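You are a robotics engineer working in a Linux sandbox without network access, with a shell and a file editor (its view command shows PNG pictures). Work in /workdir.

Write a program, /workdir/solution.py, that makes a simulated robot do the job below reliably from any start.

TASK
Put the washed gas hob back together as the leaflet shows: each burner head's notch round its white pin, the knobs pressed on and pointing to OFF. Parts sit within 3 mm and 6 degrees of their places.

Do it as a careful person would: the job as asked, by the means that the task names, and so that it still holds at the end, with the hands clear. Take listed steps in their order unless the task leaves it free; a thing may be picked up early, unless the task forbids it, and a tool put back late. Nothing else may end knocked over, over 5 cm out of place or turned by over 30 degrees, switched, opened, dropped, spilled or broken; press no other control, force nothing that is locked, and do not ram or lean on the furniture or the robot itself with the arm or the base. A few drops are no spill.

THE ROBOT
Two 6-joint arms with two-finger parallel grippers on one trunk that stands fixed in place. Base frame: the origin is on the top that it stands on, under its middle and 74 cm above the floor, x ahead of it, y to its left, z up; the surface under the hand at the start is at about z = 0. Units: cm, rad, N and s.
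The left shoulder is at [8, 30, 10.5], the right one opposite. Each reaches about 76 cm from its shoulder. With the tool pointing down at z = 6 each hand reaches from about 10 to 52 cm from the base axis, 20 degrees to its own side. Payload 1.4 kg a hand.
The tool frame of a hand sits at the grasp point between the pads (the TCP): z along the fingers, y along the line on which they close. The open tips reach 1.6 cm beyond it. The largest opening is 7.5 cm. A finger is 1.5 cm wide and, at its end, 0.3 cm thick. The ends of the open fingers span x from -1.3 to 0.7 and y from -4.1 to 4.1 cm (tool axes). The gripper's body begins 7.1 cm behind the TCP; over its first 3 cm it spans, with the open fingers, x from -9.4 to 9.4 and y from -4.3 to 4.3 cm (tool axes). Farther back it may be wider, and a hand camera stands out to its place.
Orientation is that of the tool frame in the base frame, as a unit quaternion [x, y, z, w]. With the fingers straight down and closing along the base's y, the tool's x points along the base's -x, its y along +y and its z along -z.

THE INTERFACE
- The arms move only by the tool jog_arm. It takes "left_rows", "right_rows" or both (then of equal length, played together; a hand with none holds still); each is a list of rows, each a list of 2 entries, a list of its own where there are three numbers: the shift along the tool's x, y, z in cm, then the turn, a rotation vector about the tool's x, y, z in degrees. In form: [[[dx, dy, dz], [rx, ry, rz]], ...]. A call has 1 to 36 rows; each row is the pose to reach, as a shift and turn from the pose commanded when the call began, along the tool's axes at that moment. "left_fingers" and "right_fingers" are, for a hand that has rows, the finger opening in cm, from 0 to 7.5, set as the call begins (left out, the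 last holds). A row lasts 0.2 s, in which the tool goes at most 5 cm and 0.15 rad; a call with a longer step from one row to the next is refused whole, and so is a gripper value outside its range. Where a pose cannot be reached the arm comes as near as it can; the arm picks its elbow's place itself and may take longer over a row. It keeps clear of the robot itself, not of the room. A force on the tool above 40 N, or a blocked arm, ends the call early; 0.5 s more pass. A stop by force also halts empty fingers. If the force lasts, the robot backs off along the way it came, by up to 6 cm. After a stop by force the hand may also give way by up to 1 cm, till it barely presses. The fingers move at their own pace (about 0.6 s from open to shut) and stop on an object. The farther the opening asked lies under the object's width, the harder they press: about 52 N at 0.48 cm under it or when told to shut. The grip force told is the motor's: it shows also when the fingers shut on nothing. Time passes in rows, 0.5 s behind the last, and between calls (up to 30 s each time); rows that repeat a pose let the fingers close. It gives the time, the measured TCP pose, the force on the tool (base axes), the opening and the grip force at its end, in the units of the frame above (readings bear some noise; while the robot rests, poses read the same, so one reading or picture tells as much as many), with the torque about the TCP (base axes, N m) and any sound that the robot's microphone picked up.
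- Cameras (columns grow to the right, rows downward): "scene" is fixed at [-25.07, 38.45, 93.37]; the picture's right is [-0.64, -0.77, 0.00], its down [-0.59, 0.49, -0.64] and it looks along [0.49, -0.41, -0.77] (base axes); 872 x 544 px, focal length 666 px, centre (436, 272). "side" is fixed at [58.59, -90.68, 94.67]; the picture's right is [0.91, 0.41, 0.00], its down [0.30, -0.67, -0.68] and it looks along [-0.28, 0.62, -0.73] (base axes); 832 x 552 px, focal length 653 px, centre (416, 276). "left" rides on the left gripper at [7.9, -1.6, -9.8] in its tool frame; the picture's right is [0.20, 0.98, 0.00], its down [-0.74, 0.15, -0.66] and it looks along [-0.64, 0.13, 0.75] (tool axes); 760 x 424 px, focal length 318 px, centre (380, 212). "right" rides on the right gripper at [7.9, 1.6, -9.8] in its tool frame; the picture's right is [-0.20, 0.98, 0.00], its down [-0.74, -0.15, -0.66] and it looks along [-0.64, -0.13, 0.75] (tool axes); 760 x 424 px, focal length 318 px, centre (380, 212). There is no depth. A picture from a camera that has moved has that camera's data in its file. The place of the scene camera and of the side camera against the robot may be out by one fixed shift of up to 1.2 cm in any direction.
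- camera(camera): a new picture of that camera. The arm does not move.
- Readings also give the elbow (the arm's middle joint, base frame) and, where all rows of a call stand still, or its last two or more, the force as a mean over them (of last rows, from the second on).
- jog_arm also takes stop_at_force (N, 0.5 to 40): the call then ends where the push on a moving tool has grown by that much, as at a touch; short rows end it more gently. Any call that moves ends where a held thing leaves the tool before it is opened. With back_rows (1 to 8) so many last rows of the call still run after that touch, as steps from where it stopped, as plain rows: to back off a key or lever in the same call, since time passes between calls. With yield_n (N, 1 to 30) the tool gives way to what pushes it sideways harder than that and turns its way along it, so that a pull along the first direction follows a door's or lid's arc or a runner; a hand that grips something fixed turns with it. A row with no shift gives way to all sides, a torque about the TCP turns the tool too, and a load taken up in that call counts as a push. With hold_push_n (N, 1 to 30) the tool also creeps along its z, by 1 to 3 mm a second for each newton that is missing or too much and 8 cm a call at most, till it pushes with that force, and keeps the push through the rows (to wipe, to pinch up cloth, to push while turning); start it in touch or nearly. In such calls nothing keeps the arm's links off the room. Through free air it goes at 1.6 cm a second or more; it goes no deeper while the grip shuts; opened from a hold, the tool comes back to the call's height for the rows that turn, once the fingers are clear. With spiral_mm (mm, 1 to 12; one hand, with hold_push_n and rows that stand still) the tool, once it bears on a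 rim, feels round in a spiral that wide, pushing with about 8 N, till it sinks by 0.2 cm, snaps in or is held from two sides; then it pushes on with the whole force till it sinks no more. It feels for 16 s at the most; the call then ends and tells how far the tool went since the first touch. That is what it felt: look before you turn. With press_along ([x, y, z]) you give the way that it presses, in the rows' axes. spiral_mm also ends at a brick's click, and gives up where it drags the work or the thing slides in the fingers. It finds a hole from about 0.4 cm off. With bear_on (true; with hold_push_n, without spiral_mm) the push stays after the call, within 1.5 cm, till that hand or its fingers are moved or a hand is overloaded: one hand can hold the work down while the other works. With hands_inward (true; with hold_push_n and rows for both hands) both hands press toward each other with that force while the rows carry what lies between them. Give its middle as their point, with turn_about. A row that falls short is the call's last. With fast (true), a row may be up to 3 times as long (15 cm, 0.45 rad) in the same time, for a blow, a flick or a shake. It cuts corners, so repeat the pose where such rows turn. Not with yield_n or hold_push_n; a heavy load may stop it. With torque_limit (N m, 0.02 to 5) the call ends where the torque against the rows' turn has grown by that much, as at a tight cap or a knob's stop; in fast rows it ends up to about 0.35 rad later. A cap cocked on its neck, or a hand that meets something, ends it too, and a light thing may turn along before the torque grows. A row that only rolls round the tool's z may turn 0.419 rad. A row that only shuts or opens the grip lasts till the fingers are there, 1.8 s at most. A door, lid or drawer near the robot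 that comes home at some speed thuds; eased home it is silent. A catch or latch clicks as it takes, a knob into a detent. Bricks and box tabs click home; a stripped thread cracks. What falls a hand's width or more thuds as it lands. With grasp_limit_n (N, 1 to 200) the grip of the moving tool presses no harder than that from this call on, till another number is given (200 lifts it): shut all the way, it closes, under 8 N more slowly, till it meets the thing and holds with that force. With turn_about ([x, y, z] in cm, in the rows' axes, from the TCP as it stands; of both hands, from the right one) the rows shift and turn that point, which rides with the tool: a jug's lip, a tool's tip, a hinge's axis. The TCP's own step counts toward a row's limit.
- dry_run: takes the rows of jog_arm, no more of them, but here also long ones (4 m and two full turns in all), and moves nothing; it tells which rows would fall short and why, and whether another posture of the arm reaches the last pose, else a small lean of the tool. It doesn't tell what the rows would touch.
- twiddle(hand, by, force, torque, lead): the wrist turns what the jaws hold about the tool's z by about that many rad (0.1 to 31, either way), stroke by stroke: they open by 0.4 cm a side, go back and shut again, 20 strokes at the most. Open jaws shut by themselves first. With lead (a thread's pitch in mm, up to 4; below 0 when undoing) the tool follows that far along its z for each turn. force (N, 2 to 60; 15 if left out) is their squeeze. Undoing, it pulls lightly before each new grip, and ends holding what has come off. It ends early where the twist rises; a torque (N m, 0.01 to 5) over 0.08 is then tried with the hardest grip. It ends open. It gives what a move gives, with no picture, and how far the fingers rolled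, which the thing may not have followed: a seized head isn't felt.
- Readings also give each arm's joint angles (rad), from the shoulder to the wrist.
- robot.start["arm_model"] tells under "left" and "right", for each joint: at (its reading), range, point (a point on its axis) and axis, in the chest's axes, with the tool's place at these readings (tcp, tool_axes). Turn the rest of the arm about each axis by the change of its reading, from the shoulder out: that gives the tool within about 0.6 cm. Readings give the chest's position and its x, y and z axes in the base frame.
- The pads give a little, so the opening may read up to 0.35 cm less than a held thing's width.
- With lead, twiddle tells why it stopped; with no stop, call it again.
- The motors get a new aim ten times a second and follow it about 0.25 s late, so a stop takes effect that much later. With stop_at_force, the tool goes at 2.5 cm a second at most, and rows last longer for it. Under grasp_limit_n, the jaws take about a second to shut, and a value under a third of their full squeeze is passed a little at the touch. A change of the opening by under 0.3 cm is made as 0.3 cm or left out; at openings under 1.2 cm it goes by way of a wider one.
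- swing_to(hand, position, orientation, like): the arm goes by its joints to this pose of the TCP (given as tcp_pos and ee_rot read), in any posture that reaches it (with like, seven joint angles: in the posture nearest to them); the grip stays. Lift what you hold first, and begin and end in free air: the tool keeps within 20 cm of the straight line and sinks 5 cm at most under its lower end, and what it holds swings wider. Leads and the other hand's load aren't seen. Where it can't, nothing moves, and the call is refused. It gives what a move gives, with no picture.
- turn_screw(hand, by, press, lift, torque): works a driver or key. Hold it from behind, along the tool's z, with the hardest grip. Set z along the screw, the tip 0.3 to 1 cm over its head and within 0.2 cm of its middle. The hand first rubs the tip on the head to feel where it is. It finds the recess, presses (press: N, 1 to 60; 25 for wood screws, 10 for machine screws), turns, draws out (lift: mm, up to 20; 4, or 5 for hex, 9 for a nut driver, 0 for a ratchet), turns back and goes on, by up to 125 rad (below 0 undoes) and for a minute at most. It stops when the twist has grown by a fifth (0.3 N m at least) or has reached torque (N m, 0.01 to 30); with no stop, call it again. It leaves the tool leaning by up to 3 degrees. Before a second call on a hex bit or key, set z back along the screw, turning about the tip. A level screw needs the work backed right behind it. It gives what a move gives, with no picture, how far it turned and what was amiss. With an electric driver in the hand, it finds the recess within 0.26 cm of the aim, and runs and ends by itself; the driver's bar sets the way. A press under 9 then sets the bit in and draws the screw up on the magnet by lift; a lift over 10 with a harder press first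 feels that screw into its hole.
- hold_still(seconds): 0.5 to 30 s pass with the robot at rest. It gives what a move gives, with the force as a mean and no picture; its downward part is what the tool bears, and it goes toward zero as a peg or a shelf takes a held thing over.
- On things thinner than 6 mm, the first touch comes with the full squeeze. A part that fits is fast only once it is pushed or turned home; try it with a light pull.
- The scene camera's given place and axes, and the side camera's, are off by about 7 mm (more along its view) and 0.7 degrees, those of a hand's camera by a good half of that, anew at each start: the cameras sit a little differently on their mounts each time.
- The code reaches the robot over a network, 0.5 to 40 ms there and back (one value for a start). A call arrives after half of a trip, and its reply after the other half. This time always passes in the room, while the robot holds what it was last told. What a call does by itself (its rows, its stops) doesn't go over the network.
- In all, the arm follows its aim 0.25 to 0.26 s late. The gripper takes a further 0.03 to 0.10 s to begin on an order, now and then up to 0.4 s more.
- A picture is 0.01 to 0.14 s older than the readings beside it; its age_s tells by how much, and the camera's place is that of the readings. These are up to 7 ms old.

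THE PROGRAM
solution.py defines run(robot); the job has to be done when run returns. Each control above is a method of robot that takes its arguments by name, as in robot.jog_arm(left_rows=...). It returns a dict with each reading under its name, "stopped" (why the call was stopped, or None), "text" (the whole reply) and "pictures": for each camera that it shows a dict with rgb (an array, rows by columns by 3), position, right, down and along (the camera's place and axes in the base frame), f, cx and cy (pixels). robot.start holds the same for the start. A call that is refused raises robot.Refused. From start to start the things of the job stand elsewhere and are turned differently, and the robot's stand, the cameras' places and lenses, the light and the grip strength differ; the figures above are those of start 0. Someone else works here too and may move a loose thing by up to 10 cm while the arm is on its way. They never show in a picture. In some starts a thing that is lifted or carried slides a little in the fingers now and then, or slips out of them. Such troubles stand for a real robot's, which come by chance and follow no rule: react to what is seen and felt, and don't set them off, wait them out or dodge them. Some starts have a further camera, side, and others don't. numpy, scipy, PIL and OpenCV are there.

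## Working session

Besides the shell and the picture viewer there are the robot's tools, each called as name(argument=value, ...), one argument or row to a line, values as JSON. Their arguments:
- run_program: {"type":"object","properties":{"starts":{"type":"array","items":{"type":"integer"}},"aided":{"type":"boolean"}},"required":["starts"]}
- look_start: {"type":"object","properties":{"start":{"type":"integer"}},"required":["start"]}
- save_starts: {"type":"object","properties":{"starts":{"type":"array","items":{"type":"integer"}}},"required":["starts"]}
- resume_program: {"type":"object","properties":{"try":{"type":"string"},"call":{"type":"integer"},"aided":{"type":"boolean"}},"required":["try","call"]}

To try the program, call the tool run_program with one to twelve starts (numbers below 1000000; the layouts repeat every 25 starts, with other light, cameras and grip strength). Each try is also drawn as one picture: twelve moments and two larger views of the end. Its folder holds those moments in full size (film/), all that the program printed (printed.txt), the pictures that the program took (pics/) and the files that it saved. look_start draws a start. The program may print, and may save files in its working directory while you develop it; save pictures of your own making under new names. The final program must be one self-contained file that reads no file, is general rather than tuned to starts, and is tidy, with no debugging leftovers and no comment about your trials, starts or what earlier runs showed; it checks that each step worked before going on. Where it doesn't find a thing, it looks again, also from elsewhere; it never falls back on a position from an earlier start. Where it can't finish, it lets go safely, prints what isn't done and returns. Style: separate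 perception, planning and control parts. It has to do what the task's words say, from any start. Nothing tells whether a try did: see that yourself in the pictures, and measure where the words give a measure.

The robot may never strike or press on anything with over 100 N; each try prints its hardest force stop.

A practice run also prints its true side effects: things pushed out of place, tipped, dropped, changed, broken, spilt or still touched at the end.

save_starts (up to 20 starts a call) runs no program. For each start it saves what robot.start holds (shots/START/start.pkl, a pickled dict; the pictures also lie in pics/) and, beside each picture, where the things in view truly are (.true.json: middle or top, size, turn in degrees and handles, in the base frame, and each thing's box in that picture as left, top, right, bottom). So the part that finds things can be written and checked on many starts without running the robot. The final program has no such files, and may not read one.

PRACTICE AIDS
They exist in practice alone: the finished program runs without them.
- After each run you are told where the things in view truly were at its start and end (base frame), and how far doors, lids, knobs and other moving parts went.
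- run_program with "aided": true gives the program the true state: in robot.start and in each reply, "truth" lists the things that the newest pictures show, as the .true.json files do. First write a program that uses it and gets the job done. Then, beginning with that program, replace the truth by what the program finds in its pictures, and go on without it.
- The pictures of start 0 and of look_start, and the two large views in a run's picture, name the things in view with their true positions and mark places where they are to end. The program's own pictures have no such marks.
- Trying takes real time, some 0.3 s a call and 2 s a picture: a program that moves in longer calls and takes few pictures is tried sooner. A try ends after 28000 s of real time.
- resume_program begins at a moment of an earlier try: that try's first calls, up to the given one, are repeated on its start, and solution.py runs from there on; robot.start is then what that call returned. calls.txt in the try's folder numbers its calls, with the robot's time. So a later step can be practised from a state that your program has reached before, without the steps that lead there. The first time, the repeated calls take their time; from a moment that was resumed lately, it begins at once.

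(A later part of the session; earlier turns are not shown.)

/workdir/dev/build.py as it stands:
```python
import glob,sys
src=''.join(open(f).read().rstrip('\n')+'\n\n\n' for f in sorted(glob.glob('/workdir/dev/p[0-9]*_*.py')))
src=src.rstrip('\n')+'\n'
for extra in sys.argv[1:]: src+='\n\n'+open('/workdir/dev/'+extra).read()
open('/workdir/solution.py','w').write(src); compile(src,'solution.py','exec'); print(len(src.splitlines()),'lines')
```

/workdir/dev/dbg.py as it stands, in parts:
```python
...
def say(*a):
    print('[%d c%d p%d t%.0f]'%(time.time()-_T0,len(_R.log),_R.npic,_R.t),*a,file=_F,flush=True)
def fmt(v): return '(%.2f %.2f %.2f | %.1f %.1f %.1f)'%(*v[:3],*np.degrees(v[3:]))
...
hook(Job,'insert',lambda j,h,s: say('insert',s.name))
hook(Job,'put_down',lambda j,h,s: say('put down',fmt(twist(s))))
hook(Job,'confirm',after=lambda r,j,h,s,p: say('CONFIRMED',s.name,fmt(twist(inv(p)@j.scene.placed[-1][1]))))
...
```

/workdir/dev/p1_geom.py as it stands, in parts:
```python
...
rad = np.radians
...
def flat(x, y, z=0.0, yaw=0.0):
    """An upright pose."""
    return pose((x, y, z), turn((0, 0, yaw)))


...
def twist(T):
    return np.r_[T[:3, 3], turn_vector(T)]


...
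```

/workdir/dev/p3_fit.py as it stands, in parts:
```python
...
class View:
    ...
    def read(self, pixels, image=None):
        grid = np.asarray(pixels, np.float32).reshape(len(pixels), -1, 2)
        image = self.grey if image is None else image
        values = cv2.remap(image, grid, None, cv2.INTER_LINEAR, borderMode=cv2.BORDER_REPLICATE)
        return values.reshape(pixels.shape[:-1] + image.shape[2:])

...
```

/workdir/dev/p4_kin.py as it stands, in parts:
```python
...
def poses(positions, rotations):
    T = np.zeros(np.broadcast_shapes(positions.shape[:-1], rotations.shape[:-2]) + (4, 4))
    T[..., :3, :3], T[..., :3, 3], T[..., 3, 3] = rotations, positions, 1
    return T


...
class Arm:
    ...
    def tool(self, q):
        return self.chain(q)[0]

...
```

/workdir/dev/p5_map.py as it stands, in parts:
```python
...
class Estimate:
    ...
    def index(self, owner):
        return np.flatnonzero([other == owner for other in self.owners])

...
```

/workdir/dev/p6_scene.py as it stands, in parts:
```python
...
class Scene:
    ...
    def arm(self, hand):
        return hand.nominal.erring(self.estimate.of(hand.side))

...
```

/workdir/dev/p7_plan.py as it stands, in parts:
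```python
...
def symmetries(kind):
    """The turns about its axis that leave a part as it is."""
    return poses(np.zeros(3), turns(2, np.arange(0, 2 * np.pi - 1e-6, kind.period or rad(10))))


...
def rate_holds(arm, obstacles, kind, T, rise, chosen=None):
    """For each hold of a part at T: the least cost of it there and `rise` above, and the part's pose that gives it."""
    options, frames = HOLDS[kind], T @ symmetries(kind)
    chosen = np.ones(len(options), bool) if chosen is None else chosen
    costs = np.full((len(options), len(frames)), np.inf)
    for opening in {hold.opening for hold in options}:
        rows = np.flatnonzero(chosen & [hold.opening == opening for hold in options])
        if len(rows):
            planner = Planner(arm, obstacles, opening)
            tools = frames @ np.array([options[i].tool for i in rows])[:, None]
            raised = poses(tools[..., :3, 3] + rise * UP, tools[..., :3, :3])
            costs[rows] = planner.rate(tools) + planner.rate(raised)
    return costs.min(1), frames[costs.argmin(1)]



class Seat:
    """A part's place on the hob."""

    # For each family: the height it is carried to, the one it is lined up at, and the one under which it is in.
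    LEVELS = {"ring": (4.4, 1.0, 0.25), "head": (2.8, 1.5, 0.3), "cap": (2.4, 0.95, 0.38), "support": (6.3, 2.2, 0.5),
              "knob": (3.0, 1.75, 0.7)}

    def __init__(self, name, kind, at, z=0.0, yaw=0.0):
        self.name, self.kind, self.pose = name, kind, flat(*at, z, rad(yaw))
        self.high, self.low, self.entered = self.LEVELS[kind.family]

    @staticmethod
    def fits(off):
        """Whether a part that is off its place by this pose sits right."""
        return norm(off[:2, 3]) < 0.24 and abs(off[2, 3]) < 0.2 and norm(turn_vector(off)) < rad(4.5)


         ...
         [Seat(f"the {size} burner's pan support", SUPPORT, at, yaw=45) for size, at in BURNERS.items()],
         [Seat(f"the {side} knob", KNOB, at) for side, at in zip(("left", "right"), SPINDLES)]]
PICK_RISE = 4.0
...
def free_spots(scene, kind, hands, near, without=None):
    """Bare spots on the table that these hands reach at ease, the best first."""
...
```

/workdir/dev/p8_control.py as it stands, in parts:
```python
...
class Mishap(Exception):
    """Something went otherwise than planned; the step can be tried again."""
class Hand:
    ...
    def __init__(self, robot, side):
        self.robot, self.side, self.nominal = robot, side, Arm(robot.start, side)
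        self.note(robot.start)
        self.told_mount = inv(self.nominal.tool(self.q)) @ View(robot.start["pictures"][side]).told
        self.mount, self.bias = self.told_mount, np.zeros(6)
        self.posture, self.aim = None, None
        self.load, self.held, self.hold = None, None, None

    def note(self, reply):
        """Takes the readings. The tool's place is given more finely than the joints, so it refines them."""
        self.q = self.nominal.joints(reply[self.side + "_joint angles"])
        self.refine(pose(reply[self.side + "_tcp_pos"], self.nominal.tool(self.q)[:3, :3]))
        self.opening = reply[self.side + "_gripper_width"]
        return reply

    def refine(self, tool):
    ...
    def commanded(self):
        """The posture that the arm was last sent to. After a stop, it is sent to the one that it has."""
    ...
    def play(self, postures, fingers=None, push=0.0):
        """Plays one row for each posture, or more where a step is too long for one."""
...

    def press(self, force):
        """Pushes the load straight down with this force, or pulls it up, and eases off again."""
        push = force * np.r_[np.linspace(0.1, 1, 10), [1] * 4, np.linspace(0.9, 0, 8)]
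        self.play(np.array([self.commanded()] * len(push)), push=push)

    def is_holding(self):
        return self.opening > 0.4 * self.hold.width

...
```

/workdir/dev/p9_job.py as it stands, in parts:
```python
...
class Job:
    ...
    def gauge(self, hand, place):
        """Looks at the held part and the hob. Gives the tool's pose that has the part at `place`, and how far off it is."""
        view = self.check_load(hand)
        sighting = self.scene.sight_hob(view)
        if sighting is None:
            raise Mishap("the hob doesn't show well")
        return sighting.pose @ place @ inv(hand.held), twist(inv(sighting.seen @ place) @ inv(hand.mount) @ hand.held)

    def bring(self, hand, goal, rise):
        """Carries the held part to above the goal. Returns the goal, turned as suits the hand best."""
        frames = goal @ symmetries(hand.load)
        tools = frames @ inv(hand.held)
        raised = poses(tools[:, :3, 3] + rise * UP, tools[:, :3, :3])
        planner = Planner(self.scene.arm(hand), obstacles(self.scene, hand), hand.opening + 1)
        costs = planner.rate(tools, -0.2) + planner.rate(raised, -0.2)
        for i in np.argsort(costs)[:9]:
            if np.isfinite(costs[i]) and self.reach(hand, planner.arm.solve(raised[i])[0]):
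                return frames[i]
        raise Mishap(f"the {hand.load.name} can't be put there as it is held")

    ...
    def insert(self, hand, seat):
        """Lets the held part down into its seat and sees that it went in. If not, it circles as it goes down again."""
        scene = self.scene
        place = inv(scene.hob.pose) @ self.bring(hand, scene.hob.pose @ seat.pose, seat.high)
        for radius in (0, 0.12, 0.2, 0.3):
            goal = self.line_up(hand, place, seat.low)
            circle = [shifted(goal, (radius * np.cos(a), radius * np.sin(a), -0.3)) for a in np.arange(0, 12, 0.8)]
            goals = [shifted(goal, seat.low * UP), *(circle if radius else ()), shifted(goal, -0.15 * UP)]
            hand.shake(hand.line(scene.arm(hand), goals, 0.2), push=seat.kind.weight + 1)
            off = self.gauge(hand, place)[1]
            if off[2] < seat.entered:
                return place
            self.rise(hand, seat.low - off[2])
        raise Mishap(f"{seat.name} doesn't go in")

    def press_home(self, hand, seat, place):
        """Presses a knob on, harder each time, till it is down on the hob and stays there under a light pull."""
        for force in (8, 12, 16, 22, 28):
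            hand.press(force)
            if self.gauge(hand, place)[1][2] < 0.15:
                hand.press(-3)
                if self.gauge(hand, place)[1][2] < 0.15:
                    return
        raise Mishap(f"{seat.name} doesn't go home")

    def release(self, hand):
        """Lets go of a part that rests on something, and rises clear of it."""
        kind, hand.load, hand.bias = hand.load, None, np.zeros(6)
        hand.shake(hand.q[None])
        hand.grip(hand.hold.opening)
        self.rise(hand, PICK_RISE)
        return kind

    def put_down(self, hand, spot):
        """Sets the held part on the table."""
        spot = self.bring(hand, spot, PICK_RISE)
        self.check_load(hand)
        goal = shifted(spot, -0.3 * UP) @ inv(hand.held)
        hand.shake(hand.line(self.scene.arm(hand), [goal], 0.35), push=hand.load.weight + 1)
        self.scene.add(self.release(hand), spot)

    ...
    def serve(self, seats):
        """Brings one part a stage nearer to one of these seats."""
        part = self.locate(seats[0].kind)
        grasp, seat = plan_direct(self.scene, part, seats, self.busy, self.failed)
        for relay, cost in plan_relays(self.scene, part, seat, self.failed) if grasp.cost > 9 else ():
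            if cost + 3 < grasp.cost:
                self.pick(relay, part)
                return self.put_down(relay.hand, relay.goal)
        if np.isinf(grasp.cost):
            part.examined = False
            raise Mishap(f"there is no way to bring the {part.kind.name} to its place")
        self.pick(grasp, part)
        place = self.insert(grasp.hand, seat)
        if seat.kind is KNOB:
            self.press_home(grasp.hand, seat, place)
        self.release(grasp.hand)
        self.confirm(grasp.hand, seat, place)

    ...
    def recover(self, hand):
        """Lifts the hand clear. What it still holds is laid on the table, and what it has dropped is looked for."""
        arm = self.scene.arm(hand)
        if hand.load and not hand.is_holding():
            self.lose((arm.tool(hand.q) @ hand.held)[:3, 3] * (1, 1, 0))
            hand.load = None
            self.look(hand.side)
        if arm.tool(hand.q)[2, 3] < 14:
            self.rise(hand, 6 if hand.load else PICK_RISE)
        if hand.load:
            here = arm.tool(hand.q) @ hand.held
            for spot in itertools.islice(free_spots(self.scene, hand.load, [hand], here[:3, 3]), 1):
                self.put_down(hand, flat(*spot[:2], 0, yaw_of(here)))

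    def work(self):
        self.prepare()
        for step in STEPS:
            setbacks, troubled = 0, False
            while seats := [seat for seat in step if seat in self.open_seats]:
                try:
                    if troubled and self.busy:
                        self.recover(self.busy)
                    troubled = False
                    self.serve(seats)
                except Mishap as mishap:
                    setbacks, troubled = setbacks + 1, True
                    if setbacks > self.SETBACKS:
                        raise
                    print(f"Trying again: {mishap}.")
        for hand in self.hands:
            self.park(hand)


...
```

```bash
cd /workdir/dev; ./tr 015_start3 "pick|SOUND|MISHAP|put down|NO PATH|RECOVER" 1 30; python3 - <<'E'
import pickle
L,S=pickle.load(open('/workdir/runs/015_start0/log.pkl','rb'))
r=L[52][2]; print({k:v for k,v in r.items() if k not in('text','truth','pictures')})
E
```

```text
[31 c31 p11 t32] pick right cost 0.4 lean 10 at [0.02 0.   3.07] open 3.1
[79 c52 p20 t78] SOUND heard: snap
[88 c56 p22 t83] MISHAP in serve the right knob doesn't go home
[88 c56 p22 t83] RECOVER right knob w 1.08 at [ 29.25 -26.88   8.24]
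[91 c56 p22 t86] SOUND heard: pop
[91 c57 p22 t86] put down (23.00 -57.00 0.00 | 0.0 0.0 -0.3)
[107 c67 p24 t103] pick right cost 0.4 lean 10 at [0.02 0.   3.07] open 3.1
[156 c88 p33 t148] SOUND heard: snap
[169 c94 p36 t158] MISHAP in serve the right knob doesn't go home
[169 c94 p36 t158] RECOVER right knob w 1.08 at [ 29.15 -26.86   8.14]
[171 c94 p36 t160] SOUND heard: pop
[171 c95 p36 t160] put down (23.00 -57.00 0.00 | 0.0 0.0 0.1)
[190 c105 p38 t178] pick right cost 1.5 lean 30 at [-0.27  0.    3.13] open 3.1
[246 c126 p47 t226] SOUND heard: snap
[254 c130 p49 t231] MISHAP in serve the left knob doesn't go home
[254 c130 p49 t231] RECOVER right knob w 1.11 at [ 28.69 -14.88   8.25]
[256 c130 p49 t234] SOUND heard: pop
[256 c131 p49 t234] put down (14.00 0.00 0.00 | 0.0 0.0 -0.4)
[256 c131 p49 t234] MISHAP in put_down the knob can't be put there as it is held
[256 c131 p49 t234] RECOVER right knob w 1.08 at [ 28.6  -14.94  13.83]
[258 c132 p49 t235] put down (14.00 0.00 0.00 | 0.0 0.0 -0.3)
[258 c132 p49 t235] MISHAP in put_down the knob can't be put there as it is held
[258 c132 p49 t235] RECOVER right knob w 1.08 at [ 28.52 -15.    19.65]
[258 c132 p49 t235] put down (14.00 0.00 0.00 | 0.0 0.0 -0.3)
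[258 c132 p49 t235] MISHAP in put_down the knob can't be put there as it is held
[258 c132 p49 t235] RECOVER right knob w 1.08 at [ 28.52 -15.    19.65]
[258 c132 p49 t235] put down (14.00 0.00 0.00 | 0.0 0.0 -0.3)
[258 c132 p49 t235] MISHAP in put_down the knob can't be put there as it is held
[258 c132 p49 t235] RECOVER right knob w 1.08 at [ 28.52 -15.    19.65]
[258 c132 p49 t235] put down (14.00 0.00 0.00 | 0.0 0.0 -0.3)
{'stopped': None, 't': 82.2, 'left_tcp_pos': [15.08, 37.76, 14.2], 'left_ee_rot': [-0.34, 0.928, 0.054, 0.139], 'left_contact_force': [1.1, -0.4, -0.5], 'left_moment': [0.03, 0.01, 0.04], 'left_gripper_width': 7.48, 'left_finger_force': 0.0, 'left_joint angles': [-0.7, -0.698, 0.0, 2.197, 1.342, 1.578, 0.002], 'left_elbow': [-5.5, 20.39, 30.7], 'right_tcp_pos': [29.77, -27.1, 7.17], 'right_ee_rot': [-0.238, 0.971, 0.014, -0.036], 'right_contact_force': [0.1, 0.8, 3.2], 'right_moment': [-0.07, -0.08, -0.07], 'right_gripper_width': 3.26, 'right_finger_force': 51.8, 'right_joint angles': [0.162, 0.127, 0.0, 1.918, 1.169, 1.55, -0.318], 'right_elbow': [11.31, -29.11, 36.69], "right joints allow a turn about the tool's z of": [2.443, -1.745], 'chest position': [0.01, -0.0, 10.5], 'chest axes': [[1.0, 0.0, 0.0], [0.0, 1.0, 0.0], [0.0, 0.0, 1.0]], 'heard': 'snap'}
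```

```bash
cd /workdir/dev
cat > ed.py <<'E'
def sub(f,a,b,n=1):
    s=open(f).read(); assert s.count(a)>=1,(f,a); open(f,'w').write(s.replace(a,b) if n==0 else s.replace(a,b,n))
def between(f,a,b,new):
    s=open(f).read(); i=s.index(a); j=s.index(b,i+1) if b else len(s); open(f,'w').write(s[:i]+new+s[j:])
E
python3 - <<'E'
from ed import *
sub('p7_plan.py','"knob": (3.0, 1.75, 0.7)','"knob": (2.8, 1.5, 0.45)')
sub('p7_plan.py','KNOB, at)','KNOB, at, 0.27)')
f='p8_control.py'
sub(f,'''        self.opening = reply[self.side + "_gripper_width"]
''','''        self.opening = reply[self.side + "_gripper_width"]
        self.heard += str(reply.get("heard", ""))
''')
sub(f,'''        self.note(robot.start)
''','''        self.heard = ""
        self.note(robot.start)
''')
between(f,'    def press(','    def is_holding','''    def press(self, force):
        """Pushes the load straight down with this force, or pulls it up, and eases off again. Returns what was heard."""
        push, self.heard = force * np.r_[np.linspace(0.1, 1, 10), [1] * 4, np.linspace(0.9, 0, 8)], ""
        self.play(np.array([self.commanded()] * len(push)), push=push)
        return self.heard

''')
f='p9_job.py'
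between(f,'    def bring(','        tools = frames','''    def bring(self, hand, frames, rise):
        """Carries the held part to above that one of these poses which suits the hand best, and returns it."""
''')
sub(f,'self.bring(hand, scene.hob.pose @ seat.pose, seat.high)','self.bring(hand, scene.hob.pose @ seat.pose @ symmetries(seat.kind), seat.high)')
between(f,'    def press_home(','    def release','''    def press_home(self, hand, seat, place):
        """Presses a knob on, harder each time, till it snaps home and stays there under a light pull."""
        for force in (19, 25, 31):
            if "snap" in hand.press(force) or force > 30:
                if "pop" not in hand.press(-4) and self.gauge(hand, place)[1][2] < 0.2:
                    return
        raise Mishap(f"{seat.name} doesn't go home")

''')
sub(f,'''    def put_down(self, hand, spot):
        """Sets the held part on the table."""
        spot = self.bring(hand, spot, PICK_RISE)''','''    def put_down(self, hand, frames):
        """Sets the held part on the table, at one of these poses."""
        spot = self.bring(hand, frames, PICK_RISE)''')
sub(f,'self.put_down(relay.hand, relay.goal)','self.put_down(relay.hand, relay.goal @ symmetries(part.kind))')
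between(f,'            here = arm.tool(hand.q) @ hand.held','    def work','''            spots = itertools.islice(free_spots(self.scene, hand.load, [hand], arm.tool(hand.q)[:3, 3]), 6)
            frames = [flat(*spot[:2], 0, rad(yaw)) for spot in spots for yaw in range(0, 360, 20)]
            self.put_down(hand, np.reshape(frames, (-1, 4, 4)))

''')
sub('dbg.py',"lambda j,h,s: say('put down',fmt(twist(s)))","lambda j,h,s: say('put down',len(s),s[:1,:2,3])")
E
python3 build.py dbg.py
```

```text
2134 lines
```

run_program(
  starts=[0,1,2,3,4,5],
  aided=true,
)

```text
start 0: the program ran to its end; ended at 2075 s after 831 calls; force stops 0; side effects: none; picture: runs/016_start0/film.png
truly, at the start (base frame, cm): spill ring middle [34.0, 8.6, 0.9], turned -135.0 degrees; large burner head middle [21.4, -14.4, 1.3], turned 97.0 degrees; large burner cap middle [20.4, -22.9, 0.8], turned 177.0 degrees; pan support middle [56.7, 24.8, 3.1], turned 157.0 degrees; spill ring middle [37.2, -48.7, 0.9], turned -81.0 degrees; small burner head middle [18.8, -31.1, 1.3], turned -55.0 degrees; small burner cap middle [19.1, 19.8, 0.8], turned -8.0 degrees; pan support middle [15.1, -63.2, 3.1], turned 94.0 degrees; hob knob middle [48.7, 4.4, 1.5], turned 179.0 degrees; hob knob middle [14.9, -38.9, 1.5], turned 134.0 degrees; new spray plate middle [39.5, 50.5, 0.8], turned -90.0 degrees; hob leaflet middle [63.8, -23.9, 13.3], turned -92.0 degrees; limescaled spray plate middle [28.5, 50.5, 0.8], turned -90.0 degrees; clamping knob middle [18.5, 51.5, 0.9], turned -90.0 degrees; spray head leaflet middle [56.4, 65.5, 13.3], turned -90.0 degrees
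truly, at the end (base frame, cm): spill ring middle [41.9, -30.5, 5.9], turned -165.0 degrees; large burner head middle [42.0, -11.6, 7.5], turned -89.0 degrees; large burner cap middle [42.0, -11.6, 8.9], turned -133.0 degrees; pan support middle [41.8, -30.6, 8.1], turned 90.0 degrees; spill ring middle [41.9, -11.4, 5.9], turned -44.0 degrees; small burner head middle [42.0, -30.6, 7.5], turned -90.0 degrees; small burner cap middle [41.9, -30.6, 8.9], turned -58.0 degrees; pan support middle [41.9, -11.6, 8.1], turned 180.0 degrees; hob knob middle [29.7, -15.0, 6.7], turned -91.0 degrees; hob knob middle [29.7, -27.0, 6.7], turned -91.0 degrees; clamping knob middle [18.5, 51.5, 0.9], turned -90.0 degrees; limescaled spray plate middle [28.5, 50.5, 0.8], turned -90.0 degrees; new spray plate middle [39.5, 50.5, 0.8], turned -90.0 degrees; spray guard middle [18.5, 79.0, 1.3], turned -90.0 degrees
Trying again: the fingers didn't shut on the spill ring.
Trying again: the large burner's pan support doesn't go in.
Trying again: the large burner's pan support doesn't go in.
Trying again: the hob doesn't show well.
Trying again: the large burner's pan support doesn't go in.
Trying again: the large burner's pan support doesn't go in.
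Trying again: the large burner's pan support doesn't go in.
Trying again: the large burner's pan support doesn't go in.
Trying again: the right knob doesn't go home.

start 1: the program ran to its end; ended at 349 s after 208 calls; force stops 0; side effects: none; picture: runs/016_start1/film.png
truly, at the start (base frame, cm): spill ring middle [41.2, 8.0, 0.9], turned -107.0 degrees; large burner head middle [8.7, -15.9, 1.3], turned 83.0 degrees; large burner cap middle [10.7, -55.3, 0.8], turned 161.0 degrees; pan support middle [41.8, 28.3, 3.1], turned -71.0 degrees; spill ring middle [56.6, -51.1, 0.9], turned 100.0 degrees; small burner head middle [17.8, -39.1, 1.3], turned 136.0 degrees; small burner cap middle [26.8, 18.0, 0.8], turned -150.0 degrees; pan support middle [38.0, -68.3, 3.1], turned 13.0 degrees; hob knob middle [17.6, -17.3, 1.5], turned 34.0 degrees; hob knob middle [22.5, -28.2, 1.5], turned 120.0 degrees; new spray plate middle [39.5, 50.5, 0.8], turned -90.0 degrees; limescaled spray plate middle [28.5, 50.5, 0.8], turned -90.0 degrees; bearing ring middle [28.5, -81.0, 0.5], turned -90.0 degrees; bearing ring middle [28.5, -88.5, 0.5], turned -90.0 degrees; thumb nut middle [36.5, -85.0, 0.9], turned -90.0 degrees; spray head leaflet middle [56.4, 65.5, 13.3], turned -90.0 degrees
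truly, at the end (base frame, cm): spill ring middle [41.9, -11.6, 5.9], turned -90.0 degrees; large burner head middle [8.7, -15.9, 1.3], turned 83.0 degrees; large burner cap middle [10.7, -55.3, 0.8], turned 161.0 degrees; pan support middle [41.8, 28.3, 3.1], turned -71.0 degrees; spill ring middle [41.9, -30.6, 5.9], turned 174.0 degrees; small burner head middle [17.8, -39.1, 1.3], turned 136.0 degrees; small burner cap middle [26.8, 18.0, 0.8], turned -150.0 degrees; pan support middle [38.0, -68.3, 3.1], turned 13.0 degrees; hob knob middle [17.6, -17.3, 1.5], turned 34.0 degrees; hob knob middle [22.5, -28.2, 1.5], turned 120.0 degrees; clamping knob middle [18.5, 51.5, 0.9], turned -90.0 degrees; limescaled spray plate middle [28.5, 50.5, 0.8], turned -90.0 degrees; hob leaflet middle [62.7, -18.2, 13.3], turned -92.0 degrees; new spray plate middle [39.5, 50.5, 0.8], turned -90.0 degrees; spray guard middle [18.5, 79.0, 1.3], turned -90.0 degrees
Trying again: the fingers didn't shut on the spill ring.
Trying again: the spill ring can't be put there as it is held.
Trying again: the fingers didn't shut on the spill ring.
Trying again: the fingers didn't shut on the spill ring.
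Trying again: the fingers didn't shut on the spill ring.
Trying again: the fingers didn't shut on the spill ring.
Trying again: the fingers didn't shut on the spill ring.
Trying again: the fingers didn't shut on the spill ring.
Trying again: the fingers didn't shut on the spill ring.
Trying again: the fingers didn't shut on the spill ring.
Trying again: the fingers didn't shut on the spill ring.
Trying again: the fingers didn't shut on the spill ring.
EXC d, seat, place)
    ~~~~~~~~~~~~^^^^^^^^^^^^^^^^^^^^^^^^^
  File "solution.py", line 2094, in g
    try: r=f(*a,**k)
           ~^^^^^^^^
  File "solution.py", line 2006, in confirm
    raise Mishap(f"{seat.name} doesn't sit right")
<run_path>.Mishap: the large burner's spill ring doesn't sit right

start 2: the program ran to its end; ended at 3139 s after 1262 calls; force stops 0; side effects: none; picture: runs/016_start2/film.png
truly, at the start (base frame, cm): spill ring middle [35.1, 7.8, 0.9], turned -64.0 degrees; large burner head middle [15.9, 1.7, 1.3], turned 170.0 degrees; large burner cap middle [6.8, -48.1, 0.8], turned 83.0 degrees; pan support middle [56.1, 25.0, 3.1], turned -157.0 degrees; spill ring middle [26.8, -47.5, 0.9], turned -31.0 degrees; small burner head middle [36.1, -64.6, 1.3], turned -4.0 degrees; small burner cap middle [20.2, 19.2, 0.8], turned 76.0 degrees; pan support middle [50.7, -64.6, 3.1], turned -101.0 degrees; hob knob middle [23.7, -16.3, 1.5], turned 72.0 degrees; hob knob middle [17.3, -31.0, 1.5], turned -12.0 degrees; new spray plate middle [39.5, 50.5, 0.8], turned -90.0 degrees; limescaled spray plate middle [28.5, 50.5, 0.8], turned -90.0 degrees; bearing ring middle [28.5, -81.0, 0.5], turned -90.0 degrees; clamping knob middle [18.5, 51.5, 0.9], turned -90.0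 degrees; bearing ring middle [28.5, -88.5, 0.5], turned -90.0 degrees; thumb nut middle [36.5, -85.0, 0.9], turned -90.0 degrees
truly, at the end (base frame, cm): spill ring middle [42.0, -30.5, 5.9], turned -128.0 degrees; large burner head middle [42.0, -11.6, 7.5], turned -88.0 degrees; large burner cap middle [42.0, -11.6, 8.9], turned 153.0 degrees; pan support middle [41.8, -30.6, 8.1], turned -180.0 degrees; spill ring middle [41.9, -11.5, 5.9], turned 6.0 degrees; small burner head middle [42.0, -30.5, 7.5], turned -90.0 degrees; small burner cap middle [41.9, -30.5, 8.9], turned -14.0 degrees; pan support middle [41.9, -11.6, 8.1], turned 0.0 degrees; hob knob middle [29.7, -15.0, 6.7], turned -90.0 degrees; hob knob middle [29.7, -27.0, 6.7], turned -90.0 degrees; clamping knob middle [18.5, 51.5, 0.9], turned -90.0 degrees; limescaled spray plate middle [28.5, 50.5, 0.8], turned -90.0 degrees; new spray plate middle [39.5, 50.5, 0.8], turned -90.0 degrees; spray guard middle [18.5, 79.0, 1.3], turned -90.0 degrees
Trying again: the large burner head doesn't go in.
Trying again: the large burner head doesn't go in.
Trying again: the large burner head doesn't go in.
Trying again: the large burner's pan support doesn't go in.
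Trying again: the large burner's pan support doesn't go in.
Trying again: the hob doesn't show well.
Trying again: the large burner's pan support doesn't go in.
Trying again: the large burner's pan support doesn't go in.
Trying again: the large burner's pan support doesn't go in.
Trying again: the large burner's pan support doesn't go in.
Trying again: the hob doesn't show well.
Trying again: the large burner's pan support doesn't go in.
Trying again: the pan support isn't where it was.
Trying again: the hob doesn't show well.
Trying again: the hob doesn't show well.

start 3: the program ran to its end; ended at 1305 s after 755 calls; force stops 0; side effects: none; picture: runs/016_start3/film.png
truly, at the start (base frame, cm): spill ring middle [51.7, 9.1, 0.9], turned -101.0 degrees; large burner head middle [43.6, 25.1, 1.3], turned -151.0 degrees; large burner cap middle [22.8, -67.1, 0.8], turned 10.0 degrees; pan support middle [28.1, 26.6, 3.1], turned 139.0 degrees; spill ring middle [31.5, -49.4, 0.9], turned -130.0 degrees; small burner head middle [17.3, -30.4, 1.3], turned -39.0 degrees; small burner cap middle [31.2, 1.9, 0.8], turned 103.0 degrees; pan support middle [50.3, -68.1, 3.1], turned -4.0 degrees; hob knob middle [21.0, -6.1, 1.5], turned -75.0 degrees; hob knob middle [7.3, -43.4, 1.5], turned -10.0 degrees; new spray plate middle [39.5, 50.5, 0.8], turned -90.0 degrees; hob leaflet middle [63.5, -25.2, 13.3], turned -89.0 degrees; limescaled spray plate middle [28.5, 50.5, 0.8], turned -90.0 degrees; clamping knob middle [18.5, 51.5, 0.9], turned -90.0 degrees; spray head leaflet middle [56.4, 65.5, 13.3], turned -90.0 degrees
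truly, at the end (base frame, cm): spill ring middle [41.9, -11.5, 5.9], turned -139.0 degrees; large burner head middle [42.1, -11.5, 7.5], turned -90.0 degrees; large burner cap middle [22.8, -67.1, 0.8], turned 10.0 degrees; pan support middle [28.1, 26.6, 3.1], turned 139.0 degrees; spill ring middle [41.9, -30.5, 5.9], turned -111.0 degrees; small burner head middle [17.1, -19.0, 1.4], turned -46.0 degrees; small burner cap middle [31.2, 1.9, 0.8], turned 103.0 degrees; pan support middle [50.3, -68.1, 3.1], turned -4.0 degrees; hob knob middle [21.0, -6.1, 1.5], turned -75.0 degrees; hob knob middle [7.3, -43.4, 1.5], turned -10.0 degrees; limescaled spray plate middle [28.5, 50.5, 0.8], turned -90.0 degrees; new spray plate middle [39.5, 50.5, 0.8], turned -90.0 degrees; clamping knob middle [18.5, 51.5, 0.9], turned -90.0 degrees; spray head leaflet middle [56.4, 65.5, 13.3], turned -90.0 degrees
Trying again: the fingers didn't shut on the spill ring.
Trying again: the large burner head doesn't go in.
Trying again: the small burner head isn't where it was.
Trying again: no small burner head is to be seen.
Trying again: no small burner head is to be seen.
Trying again: no small burner head is to be seen.
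Trying again: the small burner head isn't where it was.
Trying again: no small burner head is to be seen.
Trying again: no small burner head is to be seen.
Trying again: no small burner head is to be seen.
Trying again: no small burner head is to be seen.
Trying again: no small burner head is to be seen.
Trying again: no small burner head is to be seen.
Trying again: no small burner head is to be seen.
EXC "solution.py", line 2014, in serve
    part = self.locate(seats[0].kind)
  File "solution.py", line 2094, in g
    try: r=f(*a,**k)
           ~^^^^^^^^
  File "solution.py", line 1868, in locate
    raise Mishap(f"no {kind.name} is to be seen")
<run_path>.Mishap: no small burner head is to be seen

start 4: the program ran to its end; ended at 1038 s after 630 calls; force stops 0; side effects: none; picture: runs/016_start4/film.png
truly, at the start (base frame, cm): spill ring middle [35.5, 67.3, 0.9], turned 8.0 degrees; large burner head middle [17.6, 64.6, 1.3], turned -39.0 degrees; large burner cap middle [21.0, 6.0, 0.8], turned 146.0 degrees; pan support middle [31.3, 85.7, 3.1], turned 86.0 degrees; spill ring middle [38.6, 7.3, 0.9], turned 116.0 degrees; small burner head middle [15.5, -4.7, 1.3], turned -154.0 degrees; small burner cap middle [0.6, 70.8, 0.8], turned 80.0 degrees; pan support middle [46.3, -12.1, 3.1], turned -138.0 degrees; hob knob middle [15.4, 74.3, 1.5], turned -22.0 degrees; hob knob middle [15.1, 25.2, 1.5], turned -36.0 degrees; end plug middle [39.1, -32.8, 1.0], turned -115.0 degrees; end plug middle [39.1, -25.7, 1.0], turned -65.0 degrees; thumb nut middle [31.5, -30.0, 0.9], turned -90.0 degrees; hob leaflet middle [58.1, 39.0, 13.3], turned -91.0 degrees; bearing ring middle [23.5, -26.0, 0.5], turned -90.0 degrees; bearing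 ring middle [23.5, -33.5, 0.5], turned -90.0 degrees
truly, at the end (base frame, cm): spill ring middle [37.0, 43.4, 5.9], turned 1.0 degrees; large burner head middle [37.0, 43.5, 7.5], turned -90.0 degrees; large burner cap middle [37.1, 43.5, 8.9], turned -134.0 degrees; pan support middle [31.3, 85.7, 3.1], turned 86.0 degrees; spill ring middle [37.1, 24.4, 5.9], turned 149.0 degrees; small burner head middle [37.1, 24.5, 7.5], turned -90.0 degrees; small burner cap middle [0.6, 70.8, 0.8], turned 80.0 degrees; pan support middle [46.3, -12.1, 3.1], turned -138.0 degrees; hob knob middle [15.4, 74.3, 1.5], turned -22.0 degrees; hob knob middle [15.1, 25.2, 1.5], turned -36.0 degrees; bearing ring middle [23.5, -33.5, 0.5], turned -90.0 degrees; bearing ring middle [23.5, -26.0, 0.5], turned -90.0 degrees; thumb nut middle [31.5, -30.0, 0.9], turned -90.0 degrees; wash arm middle [22.0, -60.0, 1.2], turned -90.0 degrees; end plug middle [39.1, -32.8, 1.0], turned -115.0 degrees; end plug middle [39.1, -25.7, 1.0], turned -65.0 degrees
Trying again: the fingers didn't shut on the spill ring.
Trying again: the fingers didn't shut on the spill ring.
Trying again: the fingers didn't shut on the spill ring.
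Trying again: the large burner cap doesn't sit right.
Trying again: the large burner cap isn't where it was.
Trying again: no large burner cap is to be seen.
Trying again: no large burner cap is to be seen.
Trying again: no large burner cap is to be seen.
Trying again: no large burner cap is to be seen.
Trying again: no large burner cap is to be seen.
Trying again: no large burner cap is to be seen.
Trying again: no large burner cap is to be seen.
Trying again: no large burner cap is to be seen.
Trying again: no large burner cap is to be seen.
Trying again: no large burner cap is to be seen.
EXC  "solution.py", line 2014, in serve
    part = self.locate(seats[0].kind)
  File "solution.py", line 2094, in g
    try: r=f(*a,**k)
           ~^^^^^^^^
  File "solution.py", line 1868, in locate
    raise Mishap(f"no {kind.name} is to be seen")
<run_path>.Mishap: no large burner cap is to be seen

start 5: the program ran to its end; ended at 1279 s after 648 calls; force stops 0; side effects: hob support0 is still touched; picture: runs/016_start5/film.png
truly, at the start (base frame, cm): spill ring middle [46.7, -0.1, 0.9], turned -98.0 degrees; large burner head middle [20.4, -7.2, 1.3], turned 137.0 degrees; large burner cap middle [6.0, -57.6, 0.8], turned 98.0 degrees; pan support middle [48.1, 18.2, 3.1], turned -174.0 degrees; spill ring middle [32.2, -57.8, 0.9], turned -74.0 degrees; small burner head middle [19.3, -39.5, 1.3], turned -58.0 degrees; small burner cap middle [19.2, 8.8, 0.8], turned 12.0 degrees; pan support middle [53.1, -71.6, 3.1], turned 40.0 degrees; hob knob middle [27.9, 19.7, 1.5], turned -74.0 degrees; hob knob middle [14.4, -63.0, 1.5], turned 151.0 degrees; new spray plate middle [39.5, 45.5, 0.8], turned -90.0 degrees; limescaled spray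 plate middle [28.5, 45.5, 0.8], turned -90.0 degrees; spray head leaflet middle [56.4, 60.5, 13.3], turned -90.0 degrees; bearing ring middle [28.5, -86.0, 0.5], turned -90.0 degrees; thumb nut middle [36.5, -90.0, 0.9], turned -90.0 degrees; bearing ring middle [28.5, -93.5, 0.5], turned -90.0 degrees
truly, at the end (base frame, cm): spill ring middle [42.1, -16.5, 5.9], turned -111.0 degrees; large burner head middle [41.9, -16.6, 7.5], turned -90.0 degrees; large burner cap middle [41.9, -16.6, 8.9], turned -142.0 degrees; pan support middle [42.2, -16.8, 15.4], turned 180.0 degrees; spill ring middle [42.0, -35.4, 5.9], turned -40.0 degrees; small burner head middle [42.0, -35.4, 7.5], turned -90.0 degrees; small burner cap middle [42.0, -35.4, 8.9], turned -47.0 degrees; pan support middle [53.1, -71.6, 3.1], turned 40.0 degrees; hob knob middle [27.9, 19.7, 1.5], turned -74.0 degrees; hob knob middle [14.4, -63.0, 1.5], turned 151.0 degrees; hob leaflet middle [63.0, -34.8, 13.3], turned -91.0 degrees
Trying again: the right arm was stopped (stopped in row 7 (right hand): the held thing left the tool; the commanded pose is now the measured one).
Trying again: the fingers didn't shut on the spill ring.
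Trying again: the large burner cap isn't where it was.
Trying again: the pan support isn't where it was.
Trying again: the left arm was stopped (stopped in row 6 (left hand): the held thing left the tool; the commanded pose is now the measured one).
Trying again: the hob doesn't show well.
Trying again: the small burner's pan support doesn't go in.
Trying again: the hob doesn't show well.
Trying again: the hob doesn't show well.
Trying again: the hob doesn't show well.
Trying again: the hob doesn't show well.
Trying again: the hob doesn't show well.
Trying again: the hob doesn't show well.
Trying again: the hob doesn't show well.
Trying again: the hob doesn't show well.
EXC ine_up
    goal, off = self.gauge(hand, place)
                ~~~~~~~~~~^^^^^^^^^^^^^
  File "solution.py", line 2094, in g
    try: r=f(*a,**k)
           ~^^^^^^^^
  File "solution.py", line 1923, in gauge
    raise Mishap("the hob doesn't show well")
<run_path>.Mishap: the hob doesn't show well
```

```bash
cd /workdir/dev; for s in 0 1 2 3 4 5; do tail -1 ../runs/016_start$s/trace.txt; done; ls -ld --time-style=full-iso ../runs/016* | cut -c35-; grep -h -B3 "didn't shut" ../runs/016_start[0-4]/trace.txt | grep watch | tail -3 | cut -c1-140
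python3 - <<'E'
import pickle
for s in range(6):
    L,S=pickle.load(open(f'/workdir/runs/016_start{s}/log.pkl','rb')); o=[]
    for n,k,r in L:
        for h in ('left','right'):
            if k.get(h+'_fingers')==0: o.append((r[h+'_gripper_width'],r[h+'_finger_force']))
    print(s,[a for a,b in o][:22], o[0][1])
E
```

```text
[2412 c831 p302 t2075] end
[305 c208 p67 t349] end
[3758 c1262 p466 t3139] end
[1164 c755 p239 t1305] end
[818 c630 p204 t1038] end
[1364 c648 p218 t1279] end
-12-25 18:43:52.151136486 +0000 ../runs/016_start0
-12-25 18:07:49.935057459 +0000 ../runs/016_start1
-12-25 19:06:46.359186712 +0000 ../runs/016_start2
-12-25 18:22:38.791089946 +0000 ../runs/016_start3
-12-25 18:16:18.411076043 +0000 ../runs/016_start4
-12-25 18:25:37.487096477 +0000 ../runs/016_start5
[80 c52 p19 t76]   watch spill ring sc 0.71 n 110 sur 1.6 (39.06 8.08 0.01 | -0.5 0.2 -0.1) in tool (0.85 -5.80 1.82 | -
[88 c59 p20 t87]   watch spill ring sc 0.82 n 105 sur 4.4 (39.23 7.67 -0.00 | -0.7 -0.0 -0.5) in tool (0.86 -5.92 5.57 | 7
[92 c61 p21 t94]   watch spill ring sc 0.76 n 108 sur 0.3 (39.34 7.69 0.01 | -0.0 -0.1 -0.1) in tool (0.18 -5.70 1.92 | 7
0 [0.35, 0.22, 0.21, 5.67, 4.47, 5.67, 4.41, 0.78, 0.78, 0.77, 0.78, 0.78, 0.78, 0.78, 0.78, 0.78, 3.3, 1.11, 1.11] 52.1
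1 [0.31, 0.28, 0.34, 0.31, 0.37, 0.4, 0.34, 0.4, 0.4, 0.4, 0.31, 0.34, 0.22, 0.25] 59.8
2 [0.26, 0.3, 5.59, 5.59, 5.59, 5.59, 4.4, 5.7, 4.44, 0.78, 0.78, 0.78, 0.78, 0.78, 0.78, 0.78, 0.78, 0.78, 0.78, 0.78, 0.78, 0.78] 51.1
3 [0.27, 0.36, 0.3, 5.64, 5.58] 55.1
4 [0.38, 0.34, 0.34, 0.2, 0.24, 5.65, 4.38, 5.67] 58.9
5 [0.22, 0.25, 0.32, 0.22, 5.62, 4.45, 5.63, 4.43, 0.77, 0.77, 0.77, 0.77, 0.77, 0.77, 0.77, 0.77, 0.77, 0.77, 0.77, 0.77] 53.8
```

```bash
cd /workdir/dev; grep -n "=== serve the large burner's pan" ../runs/016_start0/trace.txt | head -3; awk '/=== serve the large burner.s pan/{c++} c==2' ../runs/016_start0/trace.txt | grep -v engage | cut -c1-140 | head -64
```

```text
172:[330 c194 p70 t335] === serve the large burner's pan support
258:[559 c273 p99 t551] === serve the large burner's pan support
344:[808 c349 p128 t767] === serve the large burner's pan support
[559 c273 p99 t551] === serve the large burner's pan support
[562 c276 p100 t552]   watch pan support sc 0.84 n 190 sur 3.2 (37.97 30.09 -0.21 | -0.2 1.0 -90.7) in tool (1.45 0.03 9.71 | 11
[562 c276 p100 t552] pick left cost 2.7 lean 40 at [ 3.69 -0.    6.3 ] open 2.8
[565 c279 p101 t556]   watch pan support sc 0.89 n 158 sur 2.3 (38.06 30.08 -0.17 | -0.1 1.0 -90.8) in tool (4.08 -0.00 10.39 | 
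[568 c281 p102 t562]   watch pan support sc 0.81 n 186 sur 1.8 (38.02 30.01 -0.11 | -0.1 0.9 -90.8) in tool (1.24 -0.04 7.04 | 1
[571 c284 p103 t565]     measure sc 0.79 n 178 sur 1.3 (0.14 -0.13 0.00 | -0.1 -0.3 0.2)
[571 c284 p103 t565]   held vs plan (0.12 -0.02 0.14 | -0.1 -0.1 0.1) width 0.78
[571 c284 p103 t565] insert the large burner's pan support
[575 c287 p104 t569]     measure sc 0.74 n 179 sur 0.0 (0.00 0.00 -0.00 | -0.0 -0.0 0.0)
[575 c287 p104 t569]     hob sc 0.75 n 235 sur 1.6
[575 c287 p104 t569]   gauge (-0.18 -0.15 7.33 | 0.3 1.2 -0.2) lag [0.16 0.02 1.02] w 0.78
[582 c289 p105 t577]     measure sc 0.74 n 175 sur 0.2 (0.01 0.00 -0.02 | 0.0 0.3 -0.2)
[582 c289 p105 t577]     hob sc 0.73 n 313 sur 0.9
[582 c289 p105 t577]   gauge (-0.65 0.08 3.31 | -0.0 2.0 -0.3) lag [ 0.32 -0.32  0.95] w 0.78
[587 c291 p106 t583]     measure sc 0.75 n 171 sur 0.1 (0.00 0.00 -0.01 | -0.0 0.1 -0.1)
[588 c291 p106 t583]     hob sc 0.73 n 331 sur 1.0
[588 c291 p106 t583]   gauge (-0.41 -0.01 2.99 | 0.0 1.3 -0.1) lag [ 0.24 -0.19  0.71] w 0.78
[593 c293 p107 t588]     measure sc 0.75 n 170 sur 0.0 (-0.00 -0.00 -0.00 | 0.0 0.0 -0.0)
[593 c293 p107 t588]     hob sc 0.72 n 334 sur 1.1
[593 c293 p107 t588]   gauge (-0.57 -0.04 2.90 | 0.1 1.4 0.1) lag [ 0.29 -0.29  0.6 ] w 0.78
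[599 c295 p108 t594]     measure sc 0.74 n 170 sur 0.0 (-0.00 0.00 -0.00 | 0.0 -0.0 -0.0)
[599 c295 p108 t594]     hob sc 0.74 n 336 sur 1.1
[599 c295 p108 t594]   gauge (-0.34 -0.03 2.87 | -0.0 0.9 -0.1) lag [ 0.21 -0.13  0.6 ] w 0.78
[611 c298 p109 t605]     measure sc 0.71 n 186 sur 1.8 (0.21 -0.03 -0.11 | -0.3 -2.0 -0.0)
[612 c298 p109 t605]     hob sc 0.68 n 353 sur 2.3
[612 c298 p109 t605]   gauge (-0.76 -0.02 1.77 | -0.0 0.8 0.0) lag [ 0.38 -0.37  1.59] w 0.78
[617 c300 p110 t609]     measure sc 0.67 n 185 sur 0.3 (0.03 0.00 0.01 | 0.0 -0.4 0.1)
[619 c300 p110 t609]     hob sc 0.70 n 336 sur 1.4
[619 c300 p110 t609]   gauge (-0.93 0.00 2.49 | 0.0 0.9 0.1) lag [ 0.23 -0.24  0.44] w 0.78
[625 c302 p111 t616]     measure sc 0.71 n 185 sur 0.1 (-0.00 -0.00 -0.01 | 0.0 0.2 -0.0)
[626 c302 p111 t616]     hob sc 0.70 n 322 sur 1.1
[626 c302 p111 t616]   gauge (-0.65 -0.03 2.97 | 0.1 1.5 0.0) lag [ 0.35 -0.3   0.7 ] w 0.78
[632 c304 p112 t622]     measure sc 0.72 n 185 sur 0.0 (-0.00 0.00 -0.01 | 0.0 -0.0 -0.0)
[634 c304 p112 t622]     hob sc 0.72 n 325 sur 1.2
[634 c304 p112 t622]   gauge (-0.59 0.01 3.03 | -0.0 1.3 0.0) lag [ 0.29 -0.3   0.73] w 0.78
[641 c306 p113 t629]     measure sc 0.72 n 185 sur 0.0 (-0.00 -0.00 -0.00 | 0.0 -0.0 -0.0)
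[642 c306 p113 t629]     hob sc 0.72 n 319 sur 1.3
[643 c306 p113 t629]   gauge (-0.47 0.16 3.01 | 0.0 1.3 -0.3) lag [ 0.23 -0.33  0.7 ] w 0.78
[650 c308 p114 t636]     measure sc 0.71 n 185 sur 0.0 (0.00 0.00 0.00 | 0.0 -0.0 0.0)
[651 c308 p114 t636]     hob sc 0.72 n 322 sur 1.4
[651 c308 p114 t636]   gauge (-0.43 0.16 3.00 | 0.0 1.3 -0.2) lag [ 0.12 -0.24  0.7 ] w 0.78
[669 c312 p115 t653]     measure sc 0.66 n 185 sur 0.8 (0.10 0.00 -0.01 | -0.0 -1.2 0.0)
[670 c312 p115 t653]     hob sc 0.72 n 348 sur 2.6
[670 c312 p115 t653]   gauge (-1.33 -0.05 2.00 | -0.1 2.4 0.1) lag [ 0.74 -0.64  1.63] w 0.78
[675 c314 p116 t657]     measure sc 0.66 n 185 sur 0.1 (0.01 0.00 0.00 | -0.0 -0.1 0.1)
[677 c314 p116 t657]     hob sc 0.71 n 347 sur 1.8
[677 c314 p116 t657]   gauge (-1.32 -0.04 2.09 | -0.2 2.3 0.2) lag [ 0.06 -0.15  0.14] w 0.78
[684 c316 p117 t664]     measure sc 0.68 n 187 sur 0.3 (-0.00 -0.00 -0.03 | 0.1 0.4 -0.1)
[685 c316 p117 t664]     hob sc 0.72 n 332 sur 1.3
[685 c316 p117 t664]   gauge (-0.43 -0.04 2.37 | 0.1 1.1 -0.3) lag [ 0.18 -0.2   0.15] w 0.78
[693 c318 p118 t670]     measure sc 0.69 n 187 sur 0.0 (-0.00 -0.00 -0.00 | 0.0 0.0 -0.0)
[693 c318 p118 t670]     hob sc 0.72 n 329 sur 1.2
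[693 c318 p118 t670]   gauge (-0.27 0.12 2.74 | 0.1 0.6 -0.0) lag [ 0.15 -0.19  0.48] w 0.78
[700 c320 p119 t676]     measure sc 0.70 n 187 sur 0.0 (0.00 -0.00 -0.00 | -0.0 0.0 -0.0)
[701 c320 p119 t676]     hob sc 0.71 n 321 sur 1.3
[701 c320 p119 t676]   gauge (-0.37 0.02 2.91 | -0.0 0.8 -0.1) lag [ 0.17 -0.23  0.66] w 0.78
[709 c322 p120 t682]     measure sc 0.71 n 186 sur 0.1 (0.01 0.01 0.01 | 0.1 -0.1 0.1)
[709 c322 p120 t682]     hob sc 0.73 n 310 sur 1.1
[709 c322 p120 t682]   gauge (-0.53 0.04 3.11 | 0.2 0.9 -0.0) lag [ 0.32 -0.28  0.81] w 0.78
[728 c326 p121 t699]     measure sc 0.66 n 187 sur 0.7 (0.08 -0.02 -0.02 | -0.2 -0.8 0.0)
[729 c326 p121 t699]     hob sc 0.71 n 348 sur 2.3
[729 c326 p121 t699]   gauge (-1.22 -0.15 2.03 | -0.5 2.6 0.1) lag [ 0.67 -0.51  1.69] w 0.78
[735 c328 p122 t702]     measure sc 0.66 n 187 sur 0.1 (-0.00 -0.00 0.01 | 0.0 -0.2 0.0)
[736 c328 p122 t702]     hob sc 0.71 n 347 sur 1.4
```

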